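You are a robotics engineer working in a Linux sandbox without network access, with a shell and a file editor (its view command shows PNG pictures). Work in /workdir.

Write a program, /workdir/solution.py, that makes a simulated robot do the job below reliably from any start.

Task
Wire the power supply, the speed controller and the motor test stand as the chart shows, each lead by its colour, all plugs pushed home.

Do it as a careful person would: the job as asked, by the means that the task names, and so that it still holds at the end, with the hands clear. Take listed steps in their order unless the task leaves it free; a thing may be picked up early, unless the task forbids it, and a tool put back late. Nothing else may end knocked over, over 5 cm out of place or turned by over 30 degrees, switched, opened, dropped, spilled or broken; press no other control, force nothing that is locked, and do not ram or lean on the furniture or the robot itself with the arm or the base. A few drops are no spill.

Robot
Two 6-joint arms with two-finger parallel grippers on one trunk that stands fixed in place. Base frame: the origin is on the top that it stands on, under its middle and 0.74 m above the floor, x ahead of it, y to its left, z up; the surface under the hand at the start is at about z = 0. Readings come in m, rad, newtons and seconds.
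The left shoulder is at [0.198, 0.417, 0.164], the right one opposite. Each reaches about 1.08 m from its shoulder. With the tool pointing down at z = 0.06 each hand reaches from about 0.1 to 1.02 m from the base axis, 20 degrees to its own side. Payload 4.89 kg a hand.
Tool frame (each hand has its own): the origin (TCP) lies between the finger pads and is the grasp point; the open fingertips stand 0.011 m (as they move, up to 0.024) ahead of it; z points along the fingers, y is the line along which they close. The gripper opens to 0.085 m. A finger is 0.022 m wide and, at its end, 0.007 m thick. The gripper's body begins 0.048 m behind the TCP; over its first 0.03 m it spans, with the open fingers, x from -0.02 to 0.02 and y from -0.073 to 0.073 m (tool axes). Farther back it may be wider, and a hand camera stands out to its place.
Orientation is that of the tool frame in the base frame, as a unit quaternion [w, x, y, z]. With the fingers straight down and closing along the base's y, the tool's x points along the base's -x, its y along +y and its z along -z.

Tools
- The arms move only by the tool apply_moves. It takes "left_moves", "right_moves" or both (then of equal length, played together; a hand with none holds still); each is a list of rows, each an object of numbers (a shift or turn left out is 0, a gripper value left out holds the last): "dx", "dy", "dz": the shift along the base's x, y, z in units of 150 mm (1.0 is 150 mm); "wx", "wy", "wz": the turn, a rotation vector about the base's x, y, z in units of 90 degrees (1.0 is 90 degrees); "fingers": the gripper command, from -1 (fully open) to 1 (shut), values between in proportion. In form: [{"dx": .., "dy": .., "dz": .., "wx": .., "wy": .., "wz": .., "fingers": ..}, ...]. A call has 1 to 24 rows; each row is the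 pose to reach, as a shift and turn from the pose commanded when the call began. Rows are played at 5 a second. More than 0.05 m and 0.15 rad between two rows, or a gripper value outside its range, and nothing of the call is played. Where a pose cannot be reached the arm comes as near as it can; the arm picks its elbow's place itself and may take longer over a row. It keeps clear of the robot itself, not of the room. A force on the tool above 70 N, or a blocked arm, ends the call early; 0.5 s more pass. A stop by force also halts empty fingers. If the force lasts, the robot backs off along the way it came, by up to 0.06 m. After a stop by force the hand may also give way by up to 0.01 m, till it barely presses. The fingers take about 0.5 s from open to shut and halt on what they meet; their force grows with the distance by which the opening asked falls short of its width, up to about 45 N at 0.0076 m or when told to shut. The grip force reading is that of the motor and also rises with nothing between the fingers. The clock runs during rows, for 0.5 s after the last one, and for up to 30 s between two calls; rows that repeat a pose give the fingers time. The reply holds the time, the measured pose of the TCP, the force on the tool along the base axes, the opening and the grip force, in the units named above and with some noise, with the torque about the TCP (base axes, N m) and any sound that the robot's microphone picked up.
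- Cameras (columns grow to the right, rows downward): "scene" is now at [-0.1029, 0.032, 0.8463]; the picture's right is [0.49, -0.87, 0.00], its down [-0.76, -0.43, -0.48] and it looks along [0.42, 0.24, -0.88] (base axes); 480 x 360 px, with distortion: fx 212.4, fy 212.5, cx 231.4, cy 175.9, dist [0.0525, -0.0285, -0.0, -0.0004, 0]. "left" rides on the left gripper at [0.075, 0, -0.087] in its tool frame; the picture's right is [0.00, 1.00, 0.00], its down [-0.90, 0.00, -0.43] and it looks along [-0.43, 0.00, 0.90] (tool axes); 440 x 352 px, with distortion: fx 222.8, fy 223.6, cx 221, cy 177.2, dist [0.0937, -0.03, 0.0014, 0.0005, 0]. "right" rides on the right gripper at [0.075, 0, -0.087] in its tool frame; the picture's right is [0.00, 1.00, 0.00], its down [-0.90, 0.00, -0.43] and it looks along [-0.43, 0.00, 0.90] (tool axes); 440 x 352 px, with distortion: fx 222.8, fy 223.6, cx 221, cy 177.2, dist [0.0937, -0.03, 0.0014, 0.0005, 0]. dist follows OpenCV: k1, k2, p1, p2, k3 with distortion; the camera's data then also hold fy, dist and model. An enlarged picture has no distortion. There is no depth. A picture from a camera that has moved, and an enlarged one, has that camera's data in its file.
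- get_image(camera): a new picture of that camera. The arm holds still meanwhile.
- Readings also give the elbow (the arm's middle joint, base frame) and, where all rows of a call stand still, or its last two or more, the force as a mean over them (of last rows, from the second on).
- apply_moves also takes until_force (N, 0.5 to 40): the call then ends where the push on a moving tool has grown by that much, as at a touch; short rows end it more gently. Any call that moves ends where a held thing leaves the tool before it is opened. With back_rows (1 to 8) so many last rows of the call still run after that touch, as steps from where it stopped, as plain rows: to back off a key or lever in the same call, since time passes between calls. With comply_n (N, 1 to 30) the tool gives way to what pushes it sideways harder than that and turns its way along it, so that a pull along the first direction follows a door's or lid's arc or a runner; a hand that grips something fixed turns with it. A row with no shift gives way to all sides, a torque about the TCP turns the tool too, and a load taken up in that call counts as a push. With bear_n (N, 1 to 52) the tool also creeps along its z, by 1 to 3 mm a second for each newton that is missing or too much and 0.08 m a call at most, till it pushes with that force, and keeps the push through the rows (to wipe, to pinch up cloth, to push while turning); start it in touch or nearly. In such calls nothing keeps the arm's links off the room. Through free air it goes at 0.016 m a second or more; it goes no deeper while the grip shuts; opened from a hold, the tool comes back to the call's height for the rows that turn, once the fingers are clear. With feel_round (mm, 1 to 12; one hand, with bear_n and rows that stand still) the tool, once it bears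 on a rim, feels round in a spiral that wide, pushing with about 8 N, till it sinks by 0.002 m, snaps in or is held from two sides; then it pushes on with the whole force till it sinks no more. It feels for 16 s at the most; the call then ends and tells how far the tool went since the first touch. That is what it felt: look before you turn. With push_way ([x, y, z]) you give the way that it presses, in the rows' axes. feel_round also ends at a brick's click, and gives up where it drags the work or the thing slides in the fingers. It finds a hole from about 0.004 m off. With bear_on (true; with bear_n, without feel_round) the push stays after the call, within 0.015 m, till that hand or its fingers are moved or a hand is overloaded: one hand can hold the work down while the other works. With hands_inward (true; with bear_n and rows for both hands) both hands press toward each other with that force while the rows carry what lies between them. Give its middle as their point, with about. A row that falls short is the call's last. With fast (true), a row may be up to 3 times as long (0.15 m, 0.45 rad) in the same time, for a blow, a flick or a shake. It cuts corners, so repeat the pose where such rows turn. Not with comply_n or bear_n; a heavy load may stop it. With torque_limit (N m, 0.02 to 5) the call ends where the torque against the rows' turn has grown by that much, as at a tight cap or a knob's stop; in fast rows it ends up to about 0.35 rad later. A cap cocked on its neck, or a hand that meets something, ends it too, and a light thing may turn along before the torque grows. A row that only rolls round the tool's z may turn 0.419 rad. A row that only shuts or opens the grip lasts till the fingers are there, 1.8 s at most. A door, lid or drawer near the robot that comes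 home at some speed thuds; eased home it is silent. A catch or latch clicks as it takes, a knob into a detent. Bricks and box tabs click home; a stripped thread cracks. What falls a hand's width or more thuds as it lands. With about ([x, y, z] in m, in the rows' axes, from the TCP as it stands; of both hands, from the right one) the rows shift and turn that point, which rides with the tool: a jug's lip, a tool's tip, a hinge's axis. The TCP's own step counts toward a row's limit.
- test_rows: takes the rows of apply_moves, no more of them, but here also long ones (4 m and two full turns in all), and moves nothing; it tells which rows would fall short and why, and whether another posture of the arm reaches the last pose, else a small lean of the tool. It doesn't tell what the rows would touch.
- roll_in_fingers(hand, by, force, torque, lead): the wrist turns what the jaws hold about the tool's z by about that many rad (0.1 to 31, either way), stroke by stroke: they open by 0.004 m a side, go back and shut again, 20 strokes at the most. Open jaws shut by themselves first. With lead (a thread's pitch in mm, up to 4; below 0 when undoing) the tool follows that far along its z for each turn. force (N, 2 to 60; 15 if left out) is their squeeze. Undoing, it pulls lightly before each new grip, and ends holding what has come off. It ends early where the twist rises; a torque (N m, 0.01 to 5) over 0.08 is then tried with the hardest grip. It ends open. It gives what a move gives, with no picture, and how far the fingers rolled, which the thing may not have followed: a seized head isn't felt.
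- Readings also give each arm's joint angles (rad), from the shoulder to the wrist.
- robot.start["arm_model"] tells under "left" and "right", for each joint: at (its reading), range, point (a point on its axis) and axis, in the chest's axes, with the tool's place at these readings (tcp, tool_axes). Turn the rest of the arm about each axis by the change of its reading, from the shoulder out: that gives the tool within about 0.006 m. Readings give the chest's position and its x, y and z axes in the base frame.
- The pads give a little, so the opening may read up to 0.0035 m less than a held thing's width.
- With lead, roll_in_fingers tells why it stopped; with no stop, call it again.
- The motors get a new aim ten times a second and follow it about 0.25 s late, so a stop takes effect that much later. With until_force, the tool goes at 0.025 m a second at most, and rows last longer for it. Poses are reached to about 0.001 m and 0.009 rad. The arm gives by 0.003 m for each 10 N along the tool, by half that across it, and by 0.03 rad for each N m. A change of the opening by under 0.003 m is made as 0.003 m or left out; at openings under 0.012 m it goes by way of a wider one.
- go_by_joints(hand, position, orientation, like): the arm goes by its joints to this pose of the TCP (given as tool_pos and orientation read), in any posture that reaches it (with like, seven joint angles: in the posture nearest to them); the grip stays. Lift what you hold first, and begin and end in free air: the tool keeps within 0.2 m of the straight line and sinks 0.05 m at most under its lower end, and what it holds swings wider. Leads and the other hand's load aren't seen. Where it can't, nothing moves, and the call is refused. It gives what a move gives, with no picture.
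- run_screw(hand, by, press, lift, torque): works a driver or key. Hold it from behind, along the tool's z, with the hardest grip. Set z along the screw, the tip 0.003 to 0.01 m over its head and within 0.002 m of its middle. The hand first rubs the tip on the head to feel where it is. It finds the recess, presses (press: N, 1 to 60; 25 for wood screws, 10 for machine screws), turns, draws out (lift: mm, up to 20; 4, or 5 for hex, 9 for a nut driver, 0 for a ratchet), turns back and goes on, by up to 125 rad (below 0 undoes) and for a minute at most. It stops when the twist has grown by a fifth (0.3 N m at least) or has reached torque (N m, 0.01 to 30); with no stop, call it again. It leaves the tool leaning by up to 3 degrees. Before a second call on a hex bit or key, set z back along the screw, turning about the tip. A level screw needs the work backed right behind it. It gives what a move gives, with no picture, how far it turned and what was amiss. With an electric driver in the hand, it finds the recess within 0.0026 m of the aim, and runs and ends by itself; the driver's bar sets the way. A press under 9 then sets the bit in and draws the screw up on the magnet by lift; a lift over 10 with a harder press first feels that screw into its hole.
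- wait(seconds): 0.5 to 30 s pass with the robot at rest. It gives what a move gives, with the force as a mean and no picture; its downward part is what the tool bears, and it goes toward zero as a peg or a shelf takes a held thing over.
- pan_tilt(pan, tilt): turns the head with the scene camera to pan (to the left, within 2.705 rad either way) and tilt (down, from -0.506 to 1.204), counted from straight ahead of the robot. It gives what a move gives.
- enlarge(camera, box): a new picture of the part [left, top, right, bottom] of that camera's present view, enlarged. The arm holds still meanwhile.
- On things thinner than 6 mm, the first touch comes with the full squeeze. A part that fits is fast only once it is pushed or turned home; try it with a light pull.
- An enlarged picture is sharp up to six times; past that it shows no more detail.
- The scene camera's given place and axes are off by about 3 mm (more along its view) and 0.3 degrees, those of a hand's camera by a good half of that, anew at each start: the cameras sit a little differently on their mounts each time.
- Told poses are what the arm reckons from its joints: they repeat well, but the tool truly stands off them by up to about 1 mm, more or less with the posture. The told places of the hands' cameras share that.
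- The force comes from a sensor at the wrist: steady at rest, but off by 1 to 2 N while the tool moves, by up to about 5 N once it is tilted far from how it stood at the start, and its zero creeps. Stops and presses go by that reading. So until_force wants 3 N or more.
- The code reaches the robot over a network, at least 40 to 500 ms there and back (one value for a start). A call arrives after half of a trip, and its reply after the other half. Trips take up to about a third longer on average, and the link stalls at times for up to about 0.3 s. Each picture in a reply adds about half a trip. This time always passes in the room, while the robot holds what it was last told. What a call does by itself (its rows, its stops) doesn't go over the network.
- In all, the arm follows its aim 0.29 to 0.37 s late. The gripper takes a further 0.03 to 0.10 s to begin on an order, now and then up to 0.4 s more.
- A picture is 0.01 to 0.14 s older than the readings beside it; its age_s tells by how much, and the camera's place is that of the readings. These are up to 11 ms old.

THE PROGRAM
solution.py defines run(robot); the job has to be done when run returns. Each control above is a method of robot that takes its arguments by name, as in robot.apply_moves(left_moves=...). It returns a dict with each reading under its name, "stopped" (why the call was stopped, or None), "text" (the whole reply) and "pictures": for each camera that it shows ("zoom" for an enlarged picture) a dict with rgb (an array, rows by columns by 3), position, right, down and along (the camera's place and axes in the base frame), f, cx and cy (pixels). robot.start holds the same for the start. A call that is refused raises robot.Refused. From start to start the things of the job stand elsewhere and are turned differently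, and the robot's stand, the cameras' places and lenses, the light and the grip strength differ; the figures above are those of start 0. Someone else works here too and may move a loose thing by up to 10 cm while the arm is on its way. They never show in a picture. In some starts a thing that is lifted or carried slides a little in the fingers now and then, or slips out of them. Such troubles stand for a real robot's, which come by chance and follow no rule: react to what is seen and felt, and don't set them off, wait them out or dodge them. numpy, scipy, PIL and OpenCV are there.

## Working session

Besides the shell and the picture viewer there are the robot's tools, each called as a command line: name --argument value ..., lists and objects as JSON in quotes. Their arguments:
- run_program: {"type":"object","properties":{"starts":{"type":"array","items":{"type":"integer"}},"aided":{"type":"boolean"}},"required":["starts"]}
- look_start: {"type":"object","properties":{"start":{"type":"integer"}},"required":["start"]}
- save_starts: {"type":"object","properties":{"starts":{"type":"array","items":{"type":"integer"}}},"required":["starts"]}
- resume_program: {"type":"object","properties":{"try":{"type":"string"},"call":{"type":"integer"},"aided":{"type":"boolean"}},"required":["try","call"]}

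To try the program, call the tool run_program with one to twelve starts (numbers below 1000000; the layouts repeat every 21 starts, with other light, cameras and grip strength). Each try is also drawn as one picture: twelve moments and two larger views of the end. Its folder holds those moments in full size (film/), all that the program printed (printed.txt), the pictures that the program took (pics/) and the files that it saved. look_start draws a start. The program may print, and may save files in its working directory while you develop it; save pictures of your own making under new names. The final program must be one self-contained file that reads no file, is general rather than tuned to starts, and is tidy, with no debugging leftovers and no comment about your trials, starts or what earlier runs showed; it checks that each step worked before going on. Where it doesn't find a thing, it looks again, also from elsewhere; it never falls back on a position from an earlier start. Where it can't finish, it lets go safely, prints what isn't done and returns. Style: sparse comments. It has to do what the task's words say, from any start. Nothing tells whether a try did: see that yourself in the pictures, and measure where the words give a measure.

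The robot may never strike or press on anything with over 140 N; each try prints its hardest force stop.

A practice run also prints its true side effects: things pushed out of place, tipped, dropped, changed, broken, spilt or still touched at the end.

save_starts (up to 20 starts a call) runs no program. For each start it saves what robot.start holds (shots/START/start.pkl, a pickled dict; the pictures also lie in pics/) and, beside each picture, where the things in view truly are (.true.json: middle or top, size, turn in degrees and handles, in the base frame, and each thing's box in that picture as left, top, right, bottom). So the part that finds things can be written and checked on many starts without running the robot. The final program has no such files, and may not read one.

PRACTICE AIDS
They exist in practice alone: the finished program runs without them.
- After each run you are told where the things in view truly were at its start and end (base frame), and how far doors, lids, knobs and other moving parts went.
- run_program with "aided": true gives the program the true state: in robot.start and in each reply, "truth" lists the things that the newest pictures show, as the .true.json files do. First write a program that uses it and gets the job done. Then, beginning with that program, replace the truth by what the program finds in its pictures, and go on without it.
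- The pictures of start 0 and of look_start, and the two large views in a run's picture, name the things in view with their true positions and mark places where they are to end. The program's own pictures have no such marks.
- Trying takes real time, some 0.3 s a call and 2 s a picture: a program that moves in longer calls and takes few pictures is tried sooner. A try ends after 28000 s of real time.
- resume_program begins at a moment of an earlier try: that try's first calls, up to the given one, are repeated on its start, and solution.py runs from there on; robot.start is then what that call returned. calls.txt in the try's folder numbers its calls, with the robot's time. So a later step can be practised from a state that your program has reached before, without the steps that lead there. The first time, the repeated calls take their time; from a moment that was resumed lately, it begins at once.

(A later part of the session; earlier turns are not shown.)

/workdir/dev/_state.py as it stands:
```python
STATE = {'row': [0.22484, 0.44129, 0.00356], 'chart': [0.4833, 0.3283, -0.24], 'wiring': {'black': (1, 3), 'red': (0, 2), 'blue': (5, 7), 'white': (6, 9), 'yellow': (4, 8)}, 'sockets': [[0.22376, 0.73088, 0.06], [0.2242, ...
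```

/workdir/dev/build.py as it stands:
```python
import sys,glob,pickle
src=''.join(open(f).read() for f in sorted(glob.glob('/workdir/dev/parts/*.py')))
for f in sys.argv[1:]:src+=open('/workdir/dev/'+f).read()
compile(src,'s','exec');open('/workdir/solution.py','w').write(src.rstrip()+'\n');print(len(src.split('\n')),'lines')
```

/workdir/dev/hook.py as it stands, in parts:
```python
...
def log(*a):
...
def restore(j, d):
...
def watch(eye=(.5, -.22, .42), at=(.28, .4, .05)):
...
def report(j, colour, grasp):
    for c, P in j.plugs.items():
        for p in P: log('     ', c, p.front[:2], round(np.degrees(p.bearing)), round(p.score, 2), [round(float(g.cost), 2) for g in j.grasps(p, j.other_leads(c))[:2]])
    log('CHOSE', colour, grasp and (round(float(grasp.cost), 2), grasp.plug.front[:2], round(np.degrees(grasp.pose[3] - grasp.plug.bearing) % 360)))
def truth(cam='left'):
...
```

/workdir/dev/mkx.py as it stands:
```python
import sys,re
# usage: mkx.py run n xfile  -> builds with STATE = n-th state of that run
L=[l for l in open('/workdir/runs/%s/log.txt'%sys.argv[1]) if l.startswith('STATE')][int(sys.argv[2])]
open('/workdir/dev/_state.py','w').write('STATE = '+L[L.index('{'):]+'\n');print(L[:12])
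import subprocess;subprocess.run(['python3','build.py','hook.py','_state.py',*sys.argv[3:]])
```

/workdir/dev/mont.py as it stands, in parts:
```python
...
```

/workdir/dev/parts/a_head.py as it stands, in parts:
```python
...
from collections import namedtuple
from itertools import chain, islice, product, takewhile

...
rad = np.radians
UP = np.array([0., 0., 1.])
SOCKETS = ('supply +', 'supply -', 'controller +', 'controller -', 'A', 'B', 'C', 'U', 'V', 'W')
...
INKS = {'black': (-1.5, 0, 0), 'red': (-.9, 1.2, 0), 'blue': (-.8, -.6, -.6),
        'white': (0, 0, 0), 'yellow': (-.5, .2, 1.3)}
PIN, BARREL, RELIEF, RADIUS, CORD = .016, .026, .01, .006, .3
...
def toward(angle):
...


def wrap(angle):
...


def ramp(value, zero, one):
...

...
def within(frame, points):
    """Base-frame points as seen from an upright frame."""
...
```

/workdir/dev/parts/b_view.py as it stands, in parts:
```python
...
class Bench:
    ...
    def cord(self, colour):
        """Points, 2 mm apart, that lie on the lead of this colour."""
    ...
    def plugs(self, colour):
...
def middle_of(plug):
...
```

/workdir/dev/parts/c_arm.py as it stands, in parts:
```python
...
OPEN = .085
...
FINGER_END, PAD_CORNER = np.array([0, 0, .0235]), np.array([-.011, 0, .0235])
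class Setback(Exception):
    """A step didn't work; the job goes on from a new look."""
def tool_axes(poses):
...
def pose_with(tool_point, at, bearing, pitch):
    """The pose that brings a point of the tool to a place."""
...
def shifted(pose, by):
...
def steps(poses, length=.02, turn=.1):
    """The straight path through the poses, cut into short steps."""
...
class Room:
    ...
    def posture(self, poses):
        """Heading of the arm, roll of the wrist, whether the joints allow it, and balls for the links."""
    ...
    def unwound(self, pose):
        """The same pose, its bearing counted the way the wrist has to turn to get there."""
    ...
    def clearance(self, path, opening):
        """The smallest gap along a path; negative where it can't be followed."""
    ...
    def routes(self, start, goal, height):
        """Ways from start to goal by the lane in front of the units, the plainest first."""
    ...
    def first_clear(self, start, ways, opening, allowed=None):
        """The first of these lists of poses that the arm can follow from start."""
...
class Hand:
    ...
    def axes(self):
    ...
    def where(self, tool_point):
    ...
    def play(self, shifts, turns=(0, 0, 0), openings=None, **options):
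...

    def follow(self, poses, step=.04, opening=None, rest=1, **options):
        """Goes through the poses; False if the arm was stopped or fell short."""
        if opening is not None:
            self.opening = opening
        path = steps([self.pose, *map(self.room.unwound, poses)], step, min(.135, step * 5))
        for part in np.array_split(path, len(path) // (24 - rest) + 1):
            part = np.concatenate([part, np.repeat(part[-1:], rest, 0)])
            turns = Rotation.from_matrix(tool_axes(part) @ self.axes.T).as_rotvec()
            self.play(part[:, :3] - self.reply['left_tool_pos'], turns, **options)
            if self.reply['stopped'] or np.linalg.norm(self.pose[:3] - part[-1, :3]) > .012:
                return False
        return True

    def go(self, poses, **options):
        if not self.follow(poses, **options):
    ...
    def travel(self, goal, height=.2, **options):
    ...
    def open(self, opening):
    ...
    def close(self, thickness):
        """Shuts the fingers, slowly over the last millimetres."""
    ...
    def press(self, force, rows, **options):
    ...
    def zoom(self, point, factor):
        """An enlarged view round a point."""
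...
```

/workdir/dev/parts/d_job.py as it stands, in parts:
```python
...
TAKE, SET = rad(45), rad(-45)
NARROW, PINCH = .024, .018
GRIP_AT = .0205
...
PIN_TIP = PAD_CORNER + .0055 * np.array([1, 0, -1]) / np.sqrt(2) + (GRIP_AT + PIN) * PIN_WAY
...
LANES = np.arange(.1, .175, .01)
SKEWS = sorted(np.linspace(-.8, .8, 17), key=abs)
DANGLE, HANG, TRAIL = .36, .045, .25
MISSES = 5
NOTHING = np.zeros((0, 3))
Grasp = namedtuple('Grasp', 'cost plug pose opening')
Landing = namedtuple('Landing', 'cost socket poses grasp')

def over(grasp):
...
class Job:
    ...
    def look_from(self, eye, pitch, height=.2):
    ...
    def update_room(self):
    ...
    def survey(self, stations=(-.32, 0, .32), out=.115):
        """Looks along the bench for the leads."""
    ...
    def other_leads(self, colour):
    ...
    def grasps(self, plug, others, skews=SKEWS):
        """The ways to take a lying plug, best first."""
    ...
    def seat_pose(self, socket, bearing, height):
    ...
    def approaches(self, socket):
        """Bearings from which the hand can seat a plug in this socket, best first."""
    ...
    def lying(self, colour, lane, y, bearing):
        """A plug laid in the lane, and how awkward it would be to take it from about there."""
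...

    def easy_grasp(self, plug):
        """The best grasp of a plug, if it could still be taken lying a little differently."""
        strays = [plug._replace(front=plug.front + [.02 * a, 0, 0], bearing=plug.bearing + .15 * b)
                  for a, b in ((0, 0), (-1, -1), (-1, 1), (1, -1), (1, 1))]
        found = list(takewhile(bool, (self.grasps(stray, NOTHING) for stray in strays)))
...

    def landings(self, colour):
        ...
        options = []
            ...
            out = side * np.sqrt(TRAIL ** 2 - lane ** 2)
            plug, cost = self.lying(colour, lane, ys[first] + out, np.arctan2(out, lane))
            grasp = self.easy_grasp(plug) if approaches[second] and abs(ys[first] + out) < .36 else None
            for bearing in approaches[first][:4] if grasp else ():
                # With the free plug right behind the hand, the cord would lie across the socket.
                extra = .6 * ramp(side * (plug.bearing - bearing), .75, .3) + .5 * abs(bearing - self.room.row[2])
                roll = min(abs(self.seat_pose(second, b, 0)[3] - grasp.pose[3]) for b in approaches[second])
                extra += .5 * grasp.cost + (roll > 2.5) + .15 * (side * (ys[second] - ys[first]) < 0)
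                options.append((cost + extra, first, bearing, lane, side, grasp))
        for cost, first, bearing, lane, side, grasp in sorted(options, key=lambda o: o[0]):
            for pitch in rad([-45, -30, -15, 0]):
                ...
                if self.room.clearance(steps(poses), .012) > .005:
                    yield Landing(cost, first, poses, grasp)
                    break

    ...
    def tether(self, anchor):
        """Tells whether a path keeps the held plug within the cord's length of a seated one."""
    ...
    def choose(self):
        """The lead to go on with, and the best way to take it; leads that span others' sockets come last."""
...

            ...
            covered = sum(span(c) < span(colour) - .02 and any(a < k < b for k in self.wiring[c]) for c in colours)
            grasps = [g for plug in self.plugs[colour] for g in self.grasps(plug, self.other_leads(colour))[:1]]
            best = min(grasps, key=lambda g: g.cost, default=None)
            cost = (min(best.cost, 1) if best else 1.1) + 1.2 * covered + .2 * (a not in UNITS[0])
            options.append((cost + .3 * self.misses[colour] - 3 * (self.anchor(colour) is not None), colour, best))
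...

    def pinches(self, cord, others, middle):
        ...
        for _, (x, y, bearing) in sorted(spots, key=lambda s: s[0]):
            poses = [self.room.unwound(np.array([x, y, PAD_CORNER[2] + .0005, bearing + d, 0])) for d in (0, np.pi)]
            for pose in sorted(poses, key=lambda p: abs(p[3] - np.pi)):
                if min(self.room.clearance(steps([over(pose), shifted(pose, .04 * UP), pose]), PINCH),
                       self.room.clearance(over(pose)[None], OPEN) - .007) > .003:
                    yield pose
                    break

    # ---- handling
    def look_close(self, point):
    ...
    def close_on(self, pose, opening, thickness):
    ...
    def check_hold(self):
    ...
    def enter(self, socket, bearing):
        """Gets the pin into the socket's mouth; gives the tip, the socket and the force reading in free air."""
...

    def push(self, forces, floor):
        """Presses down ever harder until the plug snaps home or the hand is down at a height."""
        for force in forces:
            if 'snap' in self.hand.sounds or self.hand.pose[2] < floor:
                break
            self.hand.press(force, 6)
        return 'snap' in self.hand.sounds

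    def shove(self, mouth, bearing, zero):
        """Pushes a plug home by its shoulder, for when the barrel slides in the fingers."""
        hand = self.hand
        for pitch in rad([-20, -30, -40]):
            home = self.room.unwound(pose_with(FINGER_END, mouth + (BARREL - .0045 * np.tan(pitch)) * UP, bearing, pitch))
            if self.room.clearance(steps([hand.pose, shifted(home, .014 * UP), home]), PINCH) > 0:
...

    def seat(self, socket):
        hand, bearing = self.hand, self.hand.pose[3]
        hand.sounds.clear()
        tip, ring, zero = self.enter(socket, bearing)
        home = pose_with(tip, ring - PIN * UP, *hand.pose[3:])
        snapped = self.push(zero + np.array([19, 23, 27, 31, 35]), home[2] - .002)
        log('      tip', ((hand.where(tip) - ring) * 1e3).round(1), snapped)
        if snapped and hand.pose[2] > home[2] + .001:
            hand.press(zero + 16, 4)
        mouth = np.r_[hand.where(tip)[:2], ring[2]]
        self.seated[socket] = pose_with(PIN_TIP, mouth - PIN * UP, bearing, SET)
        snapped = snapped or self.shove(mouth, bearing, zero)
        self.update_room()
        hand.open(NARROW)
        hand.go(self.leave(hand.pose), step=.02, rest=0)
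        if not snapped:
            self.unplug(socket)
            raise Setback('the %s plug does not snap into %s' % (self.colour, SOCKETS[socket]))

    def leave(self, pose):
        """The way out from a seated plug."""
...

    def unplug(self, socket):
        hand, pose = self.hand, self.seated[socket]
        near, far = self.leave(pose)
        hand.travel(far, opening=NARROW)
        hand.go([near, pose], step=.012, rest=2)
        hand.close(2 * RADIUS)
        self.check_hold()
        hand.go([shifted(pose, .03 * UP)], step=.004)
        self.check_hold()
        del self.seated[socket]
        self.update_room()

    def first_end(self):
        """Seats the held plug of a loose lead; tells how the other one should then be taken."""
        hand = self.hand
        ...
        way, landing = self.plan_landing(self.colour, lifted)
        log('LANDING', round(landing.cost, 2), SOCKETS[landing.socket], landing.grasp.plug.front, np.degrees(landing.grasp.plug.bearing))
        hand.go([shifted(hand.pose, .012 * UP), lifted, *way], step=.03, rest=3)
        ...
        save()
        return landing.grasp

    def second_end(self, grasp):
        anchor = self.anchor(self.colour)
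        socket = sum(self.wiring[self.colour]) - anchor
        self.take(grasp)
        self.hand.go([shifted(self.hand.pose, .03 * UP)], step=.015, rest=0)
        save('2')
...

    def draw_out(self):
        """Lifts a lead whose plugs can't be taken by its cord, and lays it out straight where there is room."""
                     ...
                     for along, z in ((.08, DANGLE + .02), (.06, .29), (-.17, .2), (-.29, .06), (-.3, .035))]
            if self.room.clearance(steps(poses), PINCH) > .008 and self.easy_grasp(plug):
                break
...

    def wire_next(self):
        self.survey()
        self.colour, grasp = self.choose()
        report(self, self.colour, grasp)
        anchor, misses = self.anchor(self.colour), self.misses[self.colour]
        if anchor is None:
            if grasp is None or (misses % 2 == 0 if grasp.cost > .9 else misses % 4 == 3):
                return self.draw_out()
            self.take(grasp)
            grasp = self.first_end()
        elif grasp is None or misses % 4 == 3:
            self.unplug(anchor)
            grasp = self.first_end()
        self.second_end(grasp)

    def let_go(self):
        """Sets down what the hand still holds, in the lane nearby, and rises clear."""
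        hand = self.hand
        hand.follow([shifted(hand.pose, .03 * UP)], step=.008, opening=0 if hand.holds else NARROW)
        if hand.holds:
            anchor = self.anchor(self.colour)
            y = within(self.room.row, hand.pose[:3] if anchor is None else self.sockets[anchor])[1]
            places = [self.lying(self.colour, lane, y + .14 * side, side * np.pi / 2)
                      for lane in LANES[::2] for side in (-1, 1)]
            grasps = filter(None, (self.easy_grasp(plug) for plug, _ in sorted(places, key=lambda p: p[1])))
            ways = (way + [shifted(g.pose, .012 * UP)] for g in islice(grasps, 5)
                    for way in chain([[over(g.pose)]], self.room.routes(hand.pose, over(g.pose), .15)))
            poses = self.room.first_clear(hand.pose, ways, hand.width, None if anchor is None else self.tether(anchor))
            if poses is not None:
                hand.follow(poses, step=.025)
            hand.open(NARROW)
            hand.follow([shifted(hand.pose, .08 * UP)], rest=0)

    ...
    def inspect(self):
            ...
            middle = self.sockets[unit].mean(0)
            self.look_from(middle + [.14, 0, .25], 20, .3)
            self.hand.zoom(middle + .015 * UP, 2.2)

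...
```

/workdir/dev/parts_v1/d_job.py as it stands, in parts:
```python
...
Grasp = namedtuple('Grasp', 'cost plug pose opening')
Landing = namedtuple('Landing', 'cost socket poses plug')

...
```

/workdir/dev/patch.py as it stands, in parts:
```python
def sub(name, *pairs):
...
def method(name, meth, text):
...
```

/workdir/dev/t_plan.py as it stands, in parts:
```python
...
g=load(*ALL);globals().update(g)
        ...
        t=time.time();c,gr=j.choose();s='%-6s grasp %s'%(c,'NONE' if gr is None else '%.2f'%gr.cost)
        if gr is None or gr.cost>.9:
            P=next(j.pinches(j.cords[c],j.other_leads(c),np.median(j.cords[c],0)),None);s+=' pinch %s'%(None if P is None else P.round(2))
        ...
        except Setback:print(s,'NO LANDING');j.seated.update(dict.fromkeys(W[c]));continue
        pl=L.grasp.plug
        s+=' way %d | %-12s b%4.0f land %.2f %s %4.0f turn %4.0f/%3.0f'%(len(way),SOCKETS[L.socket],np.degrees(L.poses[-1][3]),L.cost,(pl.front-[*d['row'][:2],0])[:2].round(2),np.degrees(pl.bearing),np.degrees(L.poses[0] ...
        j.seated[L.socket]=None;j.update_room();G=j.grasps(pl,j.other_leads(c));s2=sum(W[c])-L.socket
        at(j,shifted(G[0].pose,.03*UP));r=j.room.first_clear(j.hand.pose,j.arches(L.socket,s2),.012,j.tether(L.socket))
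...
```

```bash
cd /workdir/dev; python3 - <<'EOF'
from patch import *
C='parts/c_arm.py';D='parts/d_job.py';B='parts/b_view.py'
method(C,'follow','''
    def follow(self, poses, step=.04, opening=None, rest=1, **options):
        """Goes through the poses; False if the arm was stopped or fell short."""
        if opening is not None:
            self.opening = opening
        path = steps([self.pose, *map(self.room.unwound, poses)], step, min(.135, step * 5))
        for part in np.array_split(path, len(path) // (24 - rest) + 1):
            part = np.concatenate([part, np.repeat(part[-1:], rest, 0)])
            turns = Rotation.from_matrix(tool_axes(part) @ self.axes.T).as_rotvec()
            self.play(part[:, :3] - self.reply['left_tool_pos'], turns, **options)
            if self.reply['stopped'] or np.linalg.norm(self.pose[:3] - part[-1, :3]) > .022:
                return False
        return True
''')
sub(D,"SKEWS = sorted(np.linspace(-.8, .8, 17), key=abs)","SKEWS = sorted(np.linspace(-.6, .6, 13), key=abs)","HANG, TRAIL = .36, .045, .25","HANG, TRAIL = .36, .045, .235",
 "Landing = namedtuple('Landing', 'cost socket poses grasp')","Landing = namedtuple('Landing', 'cost socket poses plug')")
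method(D,'grasps','''
    def gap_for(self, pose, opening):
        """The room that the hand has when it comes down to grip something."""
        return min(self.room.clearance(steps([over(pose), shifted(pose, .04 * UP), pose]), opening),
                   self.room.clearance(over(pose)[None], OPEN) - .007)

    def upright(self, spot, bearing, opening):
        """The pose that grips at a spot straight from above, if there is room."""
        poses = np.array([self.room.unwound(pose_with(FINGER_END, spot, bearing + d, 0)) for d in (0, np.pi)])
        poses = poses[np.argsort(np.abs(self.room.posture(poses)[1]))]
        return next((pose for pose in poses if self.gap_for(pose, opening) > .003), None)

    def grasp(self, plug, others=NOTHING):
        """The best way to take a lying plug: aslant, ready for a socket, or else upright, to lay it better."""
        spot = (plug.front - GRIP_AT * toward(plug.bearing)) * [1, 1, 0] + .0005 * UP
        near = np.abs(within((*spot[:2], plug.bearing), others))
        crowd = .5 * min(1, ((near[:, 0] < .014) & (near[:, 1] < .013)).sum() / 8)
        crowd += .2 * min(1, ((near[:, 0] < .03) & (near[:, 1] < .021)).sum() / 20)
        found = []
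        for skew in SKEWS:
            if found and crowd + abs(skew) > min(g.cost for g in found):
                break
            opening = NARROW + .02 * skew ** 2
            pose = self.room.unwound(pose_with(PAD_CORNER, spot, plug.bearing + skew, TAKE))
            gap = self.gap_for(pose, opening)
            if gap > .003:
                found.append(Grasp(crowd + abs(skew) + .3 * ramp(gap, .012, .003), plug, pose, opening))
        if not found:
            pose = self.upright(middle_of(plug) * [1, 1, 0] + .002 * UP, plug.bearing, NARROW)
            return None if pose is None else Grasp(crowd + .9, plug, pose, NARROW)
        return min(found, key=lambda g: g.cost)
''')
method(D,'easy_grasp','''
    def handy(self, plug):
        """Whether a plug could be taken aslant even if it came to lie a little differently."""
        strays = (plug._replace(front=plug.front + [.015 * a, 0, 0], bearing=plug.bearing + .3 * b)
                  for a, b in product((-1, 1), repeat=2))
        return all(grasp and grasp.pose[4] for grasp in map(self.grasp, strays))

    def berths(self, near):
        """Handy places in the lane for the free plug of the present lead, best first."""
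        anchor = self.anchor(self.colour)
        y = within(self.room.row, near if anchor is None else self.sockets[anchor])[1]
        options = []
        for lane, side, out in product(LANES[::2], (-1, 1), (.04, .08, .12, .2) if anchor is None else (.13, .16, .19)):
            plug, cost = self.lying(self.colour, lane, y + side * out, side * np.pi / 2)
            if abs(y + side * out) < .4 and (anchor is None or np.hypot(lane, out) < .23):
                options.append((cost + 4 * np.linalg.norm(plug.front - near), plug))
        return filter(self.handy, (plug for _, plug in sorted(options, key=lambda o: o[0])))
''')
sub(D,"""            plug, cost = self.lying(colour, lane, ys[first] + out, np.arctan2(out, lane))
            grasp = self.easy_grasp(plug) if approaches[second] and abs(ys[first] + out) < .36 else None
""","""            plug, cost = self.lying(colour, lane, ys[first] + out, np.arctan2(out, lane + .03))
            grasp = self.grasp(plug) if approaches[second] and abs(ys[first] + out) < .36 else None
            taken = self.room.unwound(pose_with(PAD_CORNER, plug.front, side * np.pi / 2, TAKE))
""","""                extra = .6 * ramp(side * (plug.bearing - bearing), .75, .3) + .5 * abs(bearing - self.room.row[2])
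                roll = min(abs(self.seat_pose(second, b, 0)[3] - grasp.pose[3]) for b in approaches[second])
                extra += .5 * grasp.cost + (roll > 2.5) + .15 * (side * (ys[second] - ys[first]) < 0)
                options.append((cost + extra, first, bearing, lane, side, grasp))
        for cost, first, bearing, lane, side, grasp in""","""                extra = .6 * ramp(side * (plug.bearing - bearing), .65, .2) + .5 * abs(bearing - self.room.row[2])
                roll = min(abs(self.seat_pose(second, b, 0)[3] - taken[3]) for b in approaches[second])
                extra += .5 * grasp.cost + 1.2 * (roll > 2.5) + 3 * abs(lane - .13)
                options.append((cost + extra, first, bearing, lane, side, plug))
        for cost, first, bearing, lane, side, plug in""","yield Landing(cost, first, poses, grasp)","yield Landing(cost, first, poses, plug)",
"""            grasps = [g for plug in self.plugs[colour] for g in self.grasps(plug, self.other_leads(colour))[:1]]
""","""            grasps = filter(None, (self.grasp(plug, self.other_leads(colour)) for plug in self.plugs[colour]))
""","cost = (min(best.cost, 1) if best else 1.1) +","cost = (min(best.cost, 1) if best else 1.1) +",
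"""            poses = [self.room.unwound(np.array([x, y, PAD_CORNER[2] + .0005, bearing + d, 0])) for d in (0, np.pi)]
            for pose in sorted(poses, key=lambda p: abs(p[3] - np.pi)):
                if min(self.room.clearance(steps([over(pose), shifted(pose, .04 * UP), pose]), PINCH),
                       self.room.clearance(over(pose)[None], OPEN) - .007) > .003:
                    yield pose
                    break
""","""            pose = self.upright(np.array([x, y, .0005]), bearing, PINCH)
            if pose is not None:
                yield pose
""","and self.easy_grasp(plug):","and self.handy(plug):")
method(D,'take','''
    def take(self, plug):
        """Takes a lying plug aslant, after laying it better if need be."""
        grasp = self.grasp(plug)
        for _ in range(5):
            if grasp is None:
                break
            self.hand.travel(over(grasp.pose), opening=OPEN, rest=2)
            bench = self.look_close(middle_of(grasp.plug))
            plug = min(bench.plugs(self.colour), key=lambda p: np.linalg.norm(p.front - grasp.plug.front), default=None)
            if plug is None:
                raise Setback('the %s plug is not where it should be' % self.colour)
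            planned, grasp = grasp, self.grasp(plug, np.concatenate([bench.cord(c) for c in INKS if c != self.colour]))
            log('      close', plug.front, np.degrees(plug.bearing).round(), round(plug.score, 2), 'off', (plug.front - planned.plug.front)[:2], grasp and (round(float(grasp.cost), 2), np.degrees(grasp.pose[3:]).round()))
            if grasp and np.linalg.norm((grasp.pose - planned.pose) * [1, 1, 1, .06, 1]) < .05:
                self.close_on(grasp.pose, grasp.opening, 2 * RADIUS)
                self.check_hold()
                if grasp.pose[4]:
                    return
                grasp = self.grasp(self.lay(plug))
        raise Setback('no room to take the %s plug' % self.colour)

    def lay(self, plug):
        """Moves a plug that is held upright to a handy place, and lets it go there."""
        hand = self.hand
        for berth in self.berths(plug.front):
            goal = np.r_[middle_of(berth)[:2], hand.pose[2] + .001, hand.pose[3] + wrap(berth.bearing - plug.bearing), 0]
            way = [hand.pose, shifted(hand.pose, .025 * UP), shifted(goal, .025 * UP), goal]
            if self.room.clearance(steps(way), NARROW) > 0:
                log('LAY', berth.front, np.degrees(berth.bearing))
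                hand.go(way[1:], step=.015)
                hand.open(NARROW)
                hand.go([shifted(goal, .05 * UP)], rest=0)
                return berth
        hand.open(NARROW)
        raise Setback('no room to lay the %s plug' % self.colour)
''')
method(D,'push','''
    def push(self, forces, floor):
        """Presses down ever harder until the plug has snapped and sinks no more; False if the hand gets too low."""
        hand = self.hand
        for force in forces:
            height, snapped = hand.pose[2], 'snap' in hand.sounds
            hand.press(force, 5)
            if hand.pose[2] < floor:
                return False
            if snapped and hand.pose[2] > height - .0005:
                return True
        return False
''')
method(D,'shove','''
    def shove(self, socket, zero):
        """Pushes a plug home by its shoulder, for when the barrel slides in the fingers."""
        hand, bearing = self.hand, self.seated[socket][3]
        shoulder = self.seated[socket][:3] + tool_axes(self.seated[socket]) @ PIN_TIP + (PIN + BARREL) * UP
        hand.open(PINCH)
        hand.go([shifted(hand.pose, .015 * UP)], step=.008)
        for pitch in rad([-20, -30, -40]):
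            home = self.room.unwound(pose_with(FINGER_END, shoulder - .0045 * np.tan(pitch) * UP, bearing, pitch))
            if self.room.clearance(steps([hand.pose, shifted(home, .014 * UP), home]), PINCH) > 0:
                break
        for proud in (.004, .009, .014):
            hand.go([shifted(home, proud * UP)], step=.012, opening=PINCH, rest=2)
            hand.close(.008)
            if hand.width < .0095:
                break
            hand.open(PINCH)
        pushed = self.push(zero + np.array([28, 34, 40, 46, 46]), home[2] - .004)
        log('      shoved', round((hand.pose[2] - home[2]) * 1e3, 1), pushed)
        return hand.holds and (pushed or abs(hand.pose[2] - home[2]) < .0015)
''')
method(D,'seat','''
    def seat(self, socket):
        hand, bearing = self.hand, self.hand.pose[3]
        hand.sounds.clear()
        tip, ring, zero = self.enter(socket, bearing)
        self.seated[socket] = pose_with(PIN_TIP, np.r_[hand.where(tip)[:2], ring[2] - PIN], bearing, SET)
        floor = pose_with(tip, ring - PIN * UP, *hand.pose[3:])[2] - .0015
        home = self.push(zero + np.array([20, 25, 30, 35, 40]), floor)
        log('      tip', ((hand.where(tip) - ring) * 1e3).round(1), home)
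        home = home or self.shove(socket, zero)
        self.update_room()
        hand.open(NARROW)
        hand.go(self.leave(hand.pose), step=.02, rest=0)
        if not home:
            self.unplug(socket)
            raise Setback('the %s plug does not go home in %s' % (self.colour, SOCKETS[socket]))
''')
method(D,'unplug','''
    def unplug(self, socket):
        hand, pose = self.hand, self.seated[socket]
        near, far = self.leave(pose)
        hand.travel(far, opening=NARROW)
        hand.go([near, pose], step=.012, rest=2)
        hand.close(2 * RADIUS)
        hand.go([shifted(pose, .035 * UP)], step=.004)
        del self.seated[socket]
        self.update_room()
        self.check_hold()
''')
sub(D,"landing.grasp.plug.front, np.degrees(landing.grasp.plug.bearing))","landing.plug.front, np.degrees(landing.plug.bearing), np.degrees(landing.poses[0][4]))","        return landing.grasp\n","        return landing.plug\n",
 "tells how the other one should then be taken","tells where the other one should then lie","    def second_end(self, grasp):","    def second_end(self, plug):","""        self.take(grasp)
        self.hand.go([shifted(self.hand.pose, .03""","""        self.take(plug)
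        self.hand.go([shifted(self.hand.pose, .03""")
method(D,'wire_next','''
    def wire_next(self):
        self.survey()
        self.colour, grasp = self.choose()
        report(self, self.colour, grasp)
        anchor = self.anchor(self.colour)
        afresh = grasp is None or self.misses[self.colour] % 3 == 2
        if anchor is None and afresh:
            self.draw_out()
        elif anchor is None:
            self.take(grasp.plug)
            self.second_end(self.first_end())
        elif afresh:
            self.unplug(anchor)
            self.second_end(self.first_end())
        else:
            self.second_end(grasp.plug)
''')
method(D,'let_go','''
    def let_go(self):
        """Sets down what the hand still holds, in the lane nearby, and rises clear."""
        hand = self.hand
        hand.follow([shifted(hand.pose, .03 * UP)], step=.008, opening=0 if hand.holds else NARROW)
        if hand.holds:
            anchor = self.anchor(self.colour)
            goals = (self.grasp(plug).pose for plug in islice(self.berths(hand.pose[:3] * [1, 1, 0]), 5))
            ways = (way + [shifted(goal, .012 * UP)] for goal in goals
                    for way in chain([[over(goal)]], self.room.routes(hand.pose, over(goal), .15)))
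            poses = self.room.first_clear(hand.pose, ways, hand.width, None if anchor is None else self.tether(anchor))
            if poses is not None:
                hand.follow(poses, step=.025)
            hand.open(NARROW)
            hand.follow([shifted(hand.pose, .08 * UP)], rest=0)
''')
sub(D,"self.look_from(middle + [.14, 0, .25], 20, .3)","self.look_from(middle + [.12, 0, .24], 32, .3)","middle + .015 * UP, 2.2)","middle + .015 * UP, 1.8)")
sub('parts/a_head.py','chain, islice, product, takewhile','chain, islice, product')
sub('hook.py',"[round(float(g.cost), 2) for g in j.grasps(p, j.other_leads(c))[:2]]","[round(float(g.cost), 2) for g in [j.grasp(p, j.other_leads(c))] if g]")
sub('t_plan.py',"pl=L.grasp.plug","pl=L.plug","G=j.grasps(pl,j.other_leads(c));","j.colour=c;G=[j.grasp(pl,j.other_leads(c))];G=G if G[0].pose[4] else [j.grasp(next(j.berths(pl.front)))._replace(cost=9)];","if gr is None or gr.cost>.9:","if gr and not gr.pose[4]:\n            j.colour=c;b=next(j.berths(gr.plug.front),None);s+=' LAY %s'%(b and ((b.front-gr.plug.front)[:2].round(2),round(np.degrees(wrap(b.bearing-gr.plug.bearing)))),);gr=j.grasp(b)\n        if gr is None:")
EOF
(timeout 560 python3 t_plan.py 0 2 3 4 > /tmp/a.txt & timeout 560 python3 t_plan.py 5 7 8 10 > /tmp/b.txt & timeout 560 python3 t_plan.py 11 12 14 19 > /tmp/c.txt; wait); cat /tmp/a.txt /tmp/b.txt /tmp/c.txt | sed 's/way 3 //;s/turn.*| 2nd/2nd/;s/ z 0.*//' | cut -c1-150
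```

```text
== start 0 row 0.44 chart [0.48 0.49 0.  ]
red    grasp 0.00 | supply +     b 360 land 0.58 [0.17 0.13]  -39 2nd 0.20 b 360 back 0.08
black  grasp 0.05 | supply -     b 360 land 0.38 [0.13 0.04]  -51 2nd 0.30 b 360 back 0.08
blue   grasp 0.00 | B            b 360 land 0.47 [0.13 0.14]   51 2nd 9.00 b   0 back 0.08
white  grasp 0.00 | C            b 350 land 0.51 [0.17 0.06]   39 2nd 0.60 b  30 back 0.08
yellow grasp 0.05 | A            b 360 land 0.45 [0.13 0.19]   51 2nd 9.00 b   0 back 0.06
== start 2 row 0.34 chart [0.47 0.25 0.11]
red    grasp 0.01 | controller + b 360 land 0.45 [ 0.12 -0.1 ]  -53 2nd 0.71 b 360 back 0.08
blue   grasp 0.06 | U            b   0 land 0.06 [ 0.15 -0.05]   45 2nd 0.00 b  30 back 0.00
white  grasp 0.04 | C            b  10 land 0.43 [0.14 0.09]   48 2nd 0.52 b  30 back 0.08
black  grasp 0.68 | supply -     b 360 land 0.30 [0.15 0.06]  -45 2nd 0.40 b 360 back 0.06
yellow grasp NONE pinch None | A            b 350 land 0.54 [0.13 0.19]   51 2nd 9.00 b   0 back 0.06
== start 3 row 0.39 chart [ 0.46  0.3  -0.14]
red    grasp 0.09 | supply +     b 360 land 0.30 [0.13 0.09]  -51 2nd 0.24 b 360 back 0.08
blue   grasp 0.21 | B            b 350 land 0.68 [0.12 0.15]   53 2nd 9.00 b   0 back 0.08
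white  grasp 0.00 | C            b 330 land 0.64 [0.17 0.06]   39 2nd 0.50 b  30 back 0.08
black  grasp 0.68 | supply -     b 360 land 0.14 [0.16 0.07]  -42 2nd 0.10 b 360 back 0.06
yellow grasp NONE pinch [0.3  0.25 0.02 1.87 0.  ] | A            b 360 land 0.45 [0.13 0.19]   51 2nd 9.00 b   0 back 0.06
== start 4 row 0.44 chart [ 0.45  0.35 -0.08]
black  grasp 0.00 | supply -     b 360 land 0.54 [0.13 0.04]  -51 2nd 0.37 b 360 back 0.08
red    grasp 0.35 | supply +     b 360 land 0.45 [0.17 0.13]  -39 2nd 0.70 b 360 back 0.08
blue   grasp 0.00 | B            b 360 land 0.57 [0.1  0.16]   59 2nd 9.00 b   0 back 0.08
white  grasp 0.00 | C            b 350 land 0.51 [0.17 0.06]   39 2nd 0.60 b  30 back 0.08
yellow grasp 0.00 | A            b 360 land 0.45 [0.13 0.19]   51 2nd 9.00 b   0 back 0.06
== start 10 row 0.29 chart [0.5  0.3  0.14]
red    grasp 0.00 | controller + b 360 land 0.62 [ 0.15 -0.08]  -45 2nd 9.00 b 360 back 0.08
black  grasp 0.05 | supply -     b 360 land 0.57 [0.17 0.08]  -39 2nd 0.67 b 350 back 0.06
blue   grasp 0.00 | U            b   0 land 0.18 [ 0.16 -0.06]   42 2nd 0.11 b  10 back 0.06
white  grasp 0.03 | C            b   0 land 0.14 [0.14 0.09]   48 2nd 0.22 b  30 back 0.08
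yellow grasp 0.30 | V            b   0 land 0.14 [ 0.14 -0.09]   48 2nd 0.22 b  30 back 0.02
== start 5 row 0.44 chart [ 0.48  0.33 -0.24]
red    grasp 0.00 | supply +     b 360 land 0.36 [0.13 0.09]  -51 2nd 0.20 b 360 back 0.08
black  grasp 0.75 | supply -     b 360 land 0.33 [0.13 0.04]  -51 2nd 0.22 b 360 back 0.08
blue   grasp 0.00 | B            b 360 land 0.49 [0.12 0.15]   53 2nd 9.00 b   0 back 0.08
white  grasp 0.00 | C            b 350 land 0.51 [0.17 0.06]   39 2nd 0.60 b  30 back 0.08
yellow grasp 0.32 | A            b 360 land 0.45 [0.13 0.19]   51 2nd 9.00 b   0 back 0.06
== start 7 row 0.24 chart [0.46 0.3  0.09]
red    grasp 0.00 | supply +     b 360 land 0.51 [0.13 0.09]  -51 2nd 0.67 b 350 back 0.06
black  grasp 0.27 | supply -     b 360 land 0.44 [0.14 0.05]  -48 2nd 0.60 b 330 back 0.08
blue   grasp 0.00 | U            b   0 land 0.18 [ 0.15 -0.05]   45 2nd 0.20 b   0 back 0.08
white  grasp 0.28 | C            b   0 land 0.06 [0.14 0.09]   48 2nd 0.05 b  30 back 0.08
yellow grasp 0.19 | V            b   0 land 0.14 [ 0.14 -0.09]   48 2nd 0.22 b  10 back 0.06
== start 8 row 0.04 chart [0.51 0.11 0.09]
red    grasp 0.00 | controller + b   0 land 0.60 [ 0.17 -0.06]  -39 2nd 0.68 b 320 back 0.08
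blue   grasp 0.45 | B            b   0 land 0.24 [0.17 0.11]   39 2nd 0.20 b   0 back 0.02
white  grasp 0.07 | C            b   0 land 0.19 [0.15 0.08]   45 2nd 0.20 b  30 back 0.02
yellow grasp 0.00 | A            b   0 land 0.12 [0.13 0.19]   51 2nd 0.20 b   0 back 0.02
black  grasp 0.80 | controller - b   0 land 0.12 [0.17 0.22]   39 2nd 0.00 b  30 back 0.02
== start 11 row 0.24 chart [0.45 0.27 0.03]
red    grasp 0.20 | supply +     b 360 land 0.84 [0.13 0.09]  -51 2nd 0.80 b 350 back 0.06
black  grasp 0.40 | supply -     b 360 land 0.51 [0.13 0.04]  -51 2nd 0.62 b 340 back 0.06
blue   grasp 0.00 | B            b   0 land 0.42 [0.13 0.14]   51 2nd 0.43 b   0 back 0.08
white  grasp 0.00 | C            b   0 land 0.06 [0.14 0.09]   48 2nd 0.05 b  30 back 0.08
yellow grasp 0.00 | V            b   0 land 0.14 [ 0.14 -0.09]   48 2nd 0.22 b  10 back 0.06
== start 12 row 0.14 chart [0.5  0.16 0.05]
blue   grasp 0.09 | U            b   0 land 0.26 [ 0.13 -0.03]   51 2nd 0.30 b   0 back 0.08
red    grasp 0.30 | controller + b  10 land 0.33 [ 0.15 -0.08]  -45 2nd 0.30 b 360 back 0.06
white  grasp 0.12 | C            b   0 land 0.27 [0.17 0.06]   39 2nd 0.44 b  30 back 0.04
yellow grasp 0.00 | A            b   0 land 0.06 [0.13 0.19]   51 2nd 0.00 b   0 back 0.06
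black  grasp 0.40 | controller - b   0 land 0.09 [ 0.14 -0.13]  -48 2nd 0.12 b 330 back 0.06
== start 14 row 0.44 chart [0.45 0.3  0.02]
red    grasp 0.08 | supply +     b 360 land 0.52 [0.15 0.11]  -45 2nd 0.74 b 360 back 0.08
black  grasp 0.26 | supply -     b 360 land 0.43 [0.14 0.05]  -48 2nd 0.25 b 360 back 0.08
blue   grasp 0.07 | B            b 360 land 0.54 [0.11 0.15]   56 2nd 9.00 b   0 back 0.08
white  grasp 0.07 | C            b 350 land 0.56 [0.13 0.1 ]   51 2nd 9.00 b  30 back 0.08
yellow grasp 0.20 | A            b 360 land 0.45 [0.13 0.19]   51 2nd 9.00 b   0 back 0.06
== start 19 row 0.39 chart [0.5  0.35 0.17]
red    grasp 0.00 | supply +     b 360 land 0.18 [0.17 0.13]  -39 2nd 0.00 b 360 back 0.08
blue   grasp 0.22 | B            b 350 land 0.73 [0.17 0.11]   39 2nd 0.74 b   0 back 0.08
white  grasp 0.09 | C            b 330 land 0.64 [0.17 0.06]   39 2nd 0.50 b  30 back 0.08
yellow grasp 0.00 | A            b 360 land 0.46 [0.13 0.19]   51 2nd 9.00 b   0 back 0.06
black  grasp 0.90 LAY (array([ 0.05, -0.04]), 176) | supply -     b 360 land 0.14 [0.16 0.07]  -42 2nd 0.10 b 360 back 0.06
```

```bash
cd /workdir/dev; cat > x7.py <<'EOF'
def run(robot):
    j=Job(robot);h=j.hand;restore(j,STATE);h.opening=0;j.colour='red';j.cords={c:NOTHING for c in INKS}
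    watch((.42,.05,.33),(.3,.55,.0))
    P=Job.push
    def weak(self,forces,floor):
        if forces[0]<25:
            self.hand.press(forces[0]-10,5);return False
        side(h.pose[:3],5);r=P(self,forces,floor);h.zoom(h.pose[:3],3);return r
    Job.push=weak
    try:
        plug=j.first_end();truth();side()
        G=j.grasp
        def g(plug,others=NOTHING):
            if j.up:
                return Grasp(.9,plug,j.upright(middle_of(plug)*[1,1,0]+.002*UP,plug.bearing,NARROW),NARROW)
            return G(plug,others)
        L=j.lay
        def lay(p):
            j.up=False;r=L(p);side();return r
        j.up=True;j.grasp=g;j.lay=lay
        j.second_end(plug);truth();side()
    except Setback as e:
        log('SETBACK',e);side()
EOF
python3 mkx.py 017_start5 0 x7.py
```

```text
1291 lines
STATE 14 {'r
```

resume_program --try "017_start5" --call 27 --aided true

```text
start 5: the program ran to its end; ended at 168 s after 56 calls; force stops 0; side effects: none; picture: runs/021_start5/film.png
truly, at the start (base frame, m): red test lead middle [0.377, 0.148, 0.003]; red banana plug middle [0.374, 0.321, 0.006], turned 2.0 degrees; red banana plug middle [0.38, -0.026, 0.006], turned 4.0 degrees; black test lead middle [0.287, 0.639, 0.003]; black banana plug middle [0.273, 0.813, 0.006], turned 6.0 degrees; black banana plug middle [0.301, 0.466, 0.006], turned 7.0 degrees; yellow test lead middle [0.324, 0.197, 0.003]; yellow banana plug middle [0.311, 0.37, 0.006], turned 5.0 degrees; yellow banana plug middle [0.337, 0.023, 0.006], turned 180.0 degrees; blue test lead middle [0.399, 0.372, 0.003]; blue banana plug middle [0.399, 0.547, 0.006], turned 2.0 degrees; blue banana plug middle [0.4, 0.199, 0.006], turned 2.0 degrees; white test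 lead middle [0.405, 0.595, 0.003]; white banana plug middle [0.437, 0.766, 0.006], turned -9.0 degrees; white banana plug middle [0.374, 0.424, 0.006], turned -8.0 degrees; retract box middle [0.255, 1.005, 0.016], turned -90.0 degrees
truly, at the end (base frame, m): red test lead middle [0.184, 0.639, 0.092]; red banana plug middle [0.225, 0.54, 0.046], turned 117.0 degrees; red banana plug middle [0.225, 0.73, 0.07], turned 5.0 degrees; black test lead middle [0.287, 0.639, 0.003]; black banana plug middle [0.273, 0.813, 0.006], turned 6.0 degrees; black banana plug middle [0.301, 0.466, 0.006], turned 7.0 degrees; yellow test lead middle [0.324, 0.197, 0.003]; yellow banana plug middle [0.311, 0.37, 0.006], turned 5.0 degrees; blue test lead middle [0.399, 0.372, 0.003]; blue banana plug middle [0.399, 0.547, 0.006], turned 1.0 degrees; blue banana plug middle [0.4, 0.199, 0.006], turned 2.0 degrees; white test lead middle [0.404, 0.593, 0.003]; white banana plug middle [0.437, 0.765, 0.006], turned -11.0 degrees; white banana plug middle [0.375, 0.421, 0.006], turned -11.0 degrees; wiring chart middle [0.572, 0.304, 0.133], turned -103.0 degrees
```

```bash
cd /workdir; grep -v "^STATE" runs/021_start5/log.txt | cut -c1-175 | sed 's/T\[[^]]*\]//'; python3 dev/mont.py dev/m1.png 4 .85 $(ls runs/021_start5/pics/*_zoom.png | tail -12)
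```

```text
  1 run mv0 14s t60.6 p[0.4144 0.4696 0.3685] 360/-0 j6 2.62 F[-0.3 -0.1 -0.9]  w0.0119 g36  
LANDING 0.08 supply + [0.3745 0.5505 0.006 ] -44.93899213536028 -45.0
  2 first_end<run mv13 14s t64.8 p[0.4277 0.4441 0.3531] 354/-45 j6 2.88 F[-1.4  0.9  0. ]  w0.0119 g36  
  3 first_end<run mv15 16s t68.6 p[0.4286 0.7021 0.2334] 360/-45 j6 2.61 F[-1.   0.5 -0.3]  w0.0119 g37  
  4 first_end<run mv15 15s t72.5 p[0.2422 0.731  0.1195] 360/-45 j6 2.30 F[-0.3  0.9  0.2]  w0.0119 g37  
  5 sight<enter enlarge 1s 
      held [0.9 0.  0.5 0.4] 0.85 ring [ 0.  -0.7 -0.3] 0.71
  6 enter<seat mv4 7s t75.1 p[0.2432 0.73   0.1088] 360/-45 j6 2.30 F[-0.6  0.6 -0.1]  w0.0119 g37  
  7 enter<seat mv5 8s t77.0 p[0.2433 0.7306 0.1003] 360/-45 j6 2.30 F[-0.9  0.2  5.2]  w0.0119 g36  
      tip [ 0.5  0.5 -5.7] depth 0.0
  8 weak<seat mv5 7s t78.8 p[0.2433 0.7305 0.0971] 360/-45 j6 2.30 F[-0.6  0.2  4.8]  w0.0119 g36  
      tip [ 0.6  0.4 -8.9] False
  9 shove<seat mv2 4s t80.6 p[0.2433 0.7304 0.0971] 360/-45 j6 2.30 F[0.  0.8 0.7]  w0.0176 g0  
 10 shove<seat mv3 4s t82.0 p[0.2432 0.7305 0.1105] 360/-45 j6 2.30 F[-0.3  0.3 -0.3]  w0.0176 g0  
 11 shove<seat mv10 10s t84.9 p[0.2324 0.7304 0.1138] 360/-20 j6 1.94 F[-0.5  0.7  0.1]  w0.0176 g0  
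 12 shove<seat mv5 55s t96.7 p[0.2329 0.7307 0.1155] 360/-20 j6 1.95 F[ 1.  -0.5  4.9]  w0.0076 g12  
 13 side
 14 push<weak mv5 10s t98.9 p[0.234  0.731  0.1091] 360/-20 j6 1.95 F[ 4.  -4.9 21.7]  w0.0076 g12  heard: snap
 15 push<weak mv5 9s t100.7 p[0.2341 0.731  0.1087] 360/-20 j6 1.95 F[ 2.9 -7.2 33.1]  w0.0079 g12  
 16 weak<shove enlarge 2s 
      shoved -0.8 True
 17 seat<first_end mv2 9s t103.3 p[0.2345 0.7308 0.1088] 360/-20 j6 1.96 F[-0.3  1.   0.1]  w0.0241 g0  
 18 seat<first_end mv5 3s t105.1 p[0.2823 0.7314 0.1462] 360/-20 j6 2.07 F[-0.6  0.5 -0.7]  w0.0241 g0  
 19 truth [([0.368, 0.545, 0.008], 33.0, 75), ([0.225, 0.73, 0.07], 5.0, 1)]
 20 side
 21 take<second_end mv9 4s t108.4 p[0.3438 0.5806 0.1355] 315/0 j6 1.41 F[-0.6  0.7 -0.8]  w0.0853 g0  
 22 look_close<take enlarge 1s 
      close [0.3721 0.5356 0.006 ] 297.0 1.8 off [-0.0024 -0.0149] (0.9, array([297.,   0.]))
 23 close_on<take mv3 3s t110.3 p[0.3667 0.5466 0.0602] 297/-0 j6 1.24 F[ 0.1  1.1 -0.2]  w0.0238 g0  
 24 close_on<take mv5 5s t112.2 p[0.3656 0.5477 0.0272] 297/0 j6 1.23 F[-0.6 -0.9  3.5]  w0.0238 g0  
 25 close_on<take mv5 11s t114.2 p[0.3665 0.5485 0.0275] 297/-0 j6 1.23 F[0.  2.  3.6]  w0.0119 g41  
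LAY [0.3445 0.5413 0.006 ] -89.79602702493342
 26 lay<take mv12 16s t117.5 p[0.3437 0.5529 0.0272] 270/0 j6 0.70 F[-0.2  0.6  0.5]  w0.0119 g40  
 27 lay<take mv2 5s t119.0 p[0.3436 0.5529 0.0272] 270/0 j6 0.69 F[-0.4  0.2 -0.1]  w0.0238 g0  
 28 lay<take mv2 5s t120.2 p[0.3445 0.5551 0.0779] 270/0 j6 0.70 F[0.3 0.  0.1]  w0.0238 g0  
 29 side
 30 take<second_end mv8 4s t123.0 p[0.3446 0.6008 0.1358] 270/45 j6 0.27 F[ 1.  -1.2 -1.3]  w0.0853 g0  
 31 look_close<take enlarge 1s 
      close [0.3595 0.5272 0.006 ] 291.0 1.72 off [ 0.0151 -0.0141] (0.12, array([291.,  45.]))
 32 close_on<take mv3 3s t124.8 p[0.3491 0.5547 0.0596] 291/45 j6 0.50 F[ 1.3 -0.3 -0.8]  w0.0245 g0  
 33 close_on<take mv5 4s t126.6 p[0.3492 0.5543 0.0245] 291/45 j6 0.49 F[ 1.8 -0.8 -1.2]  w0.0241 g0  
 34 close_on<take mv5 5s t128.8 p[0.3492 0.5543 0.0245] 291/45 j6 0.49 F[ 1.8 -0.9 -0.9]  w0.0115 g33  
 35 second_end<run mv2 5s t130.1 p[0.3491 0.554  0.0551] 291/45 j6 0.49 F[ 1.7 -0.5 -1.4]  w0.0115 g34  
 36 second_end<run mv19 21s t134.8 p[0.2923 0.5424 0.2561] 360/-45 j6 2.69 F[-0.5  0.8  0.3]  w0.0115 g34  
 37 second_end<run mv19 25s t139.4 p[0.2434 0.5411 0.094 ] 360/-45 j6 2.60 F[-0.1  0.3  0.3]  w0.0115 g33  
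 38 sight<enter enlarge 1s 
      held [ 0.8 -0.2 17.2  0. ] 0.89 ring [ 0.  -1.2 -0.5] 0.71
 39 enter<seat mv11 18s t143.4 p[0.2346 0.5406 0.088 ] 361/-30 j6 2.40 F[-0.4  0.3  0. ]  w0.0115 g34  
 40 enter<seat mv5 8s t145.3 p[0.2352 0.5405 0.0807] 361/-30 j6 2.40 F[ 0.2 -0.1  3.7]  w0.0115 g34  
      tip [ 0.1  0.3 -3.8] depth 0.0
 41 weak<seat mv5 6s t147.1 p[0.2353 0.5408 0.0783] 360/-30 j6 2.40 F[-1.   0.7  4.9]  w0.0115 g33  
      tip [ 0.1  0.6 -6.2] False
 42 shove<seat mv2 4s t148.9 p[0.2352 0.5408 0.0783] 361/-30 j6 2.40 F[-0.7  0.8  0.3]  w0.0176 g0  
 43 shove<seat mv3 3s t150.3 p[0.2351 0.5404 0.0914] 361/-30 j6 2.40 F[-0.4  0.3 -0.2]  w0.0176 g0  
 44 shove<seat mv5 4s t152.2 p[0.2323 0.5406 0.0886] 360/-20 j6 2.24 F[-0.4 -0.2  0.3]  w0.0176 g0  
 45 shove<seat mv5 5s t154.4 p[0.2323 0.5406 0.0886] 360/-20 j6 2.24 F[-0.3 -0.1  0.4]  w0.0115 g26  
 46 shove<seat mv2 3s t155.8 p[0.2323 0.5406 0.0885] 360/-20 j6 2.24 F[-0.5 -0.4  0.1]  w0.0180 g0  
 47 shove<seat mv3 4s t157.3 p[0.2319 0.5406 0.0936] 361/-20 j6 2.24 F[-0.6  0.4  0.2]  w0.0180 g0  
 48 shove<seat mv5 7s t159.3 p[0.2319 0.5406 0.0938] 361/-20 j6 2.24 F[-0.2  0.2  0.7]  w0.0076 g26  
 49 side
 50 push<weak mv5 10s t161.5 p[0.2327 0.5414 0.0852] 361/-20 j6 2.25 F[-0.7 -0.5 17.1]  w0.0076 g25  heard: snap
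 51 push<weak mv5 9s t163.3 p[0.2332 0.5414 0.0851] 361/-20 j6 2.25 F[-0.3 -3.  31.2]  w0.0076 g25  
 52 weak<shove enlarge 2s 
      shoved 0.8 True
 53 seat<second_end mv2 7s t165.5 p[0.2335 0.541  0.0851] 361/-21 j6 2.25 F[-0.5  0.3  0.1]  w0.0238 g0  
 54 seat<second_end mv5 3s t167.3 p[0.2817 0.5412 0.1244] 361/-20 j6 2.38 F[ 0.1  0.8 -0.2]  w0.0238 g0  
 55 truth [([0.225, 0.54, 0.046], 117.0, 1), ([0.225, 0.73, 0.07], 5.0, 0)]
 56 side
```

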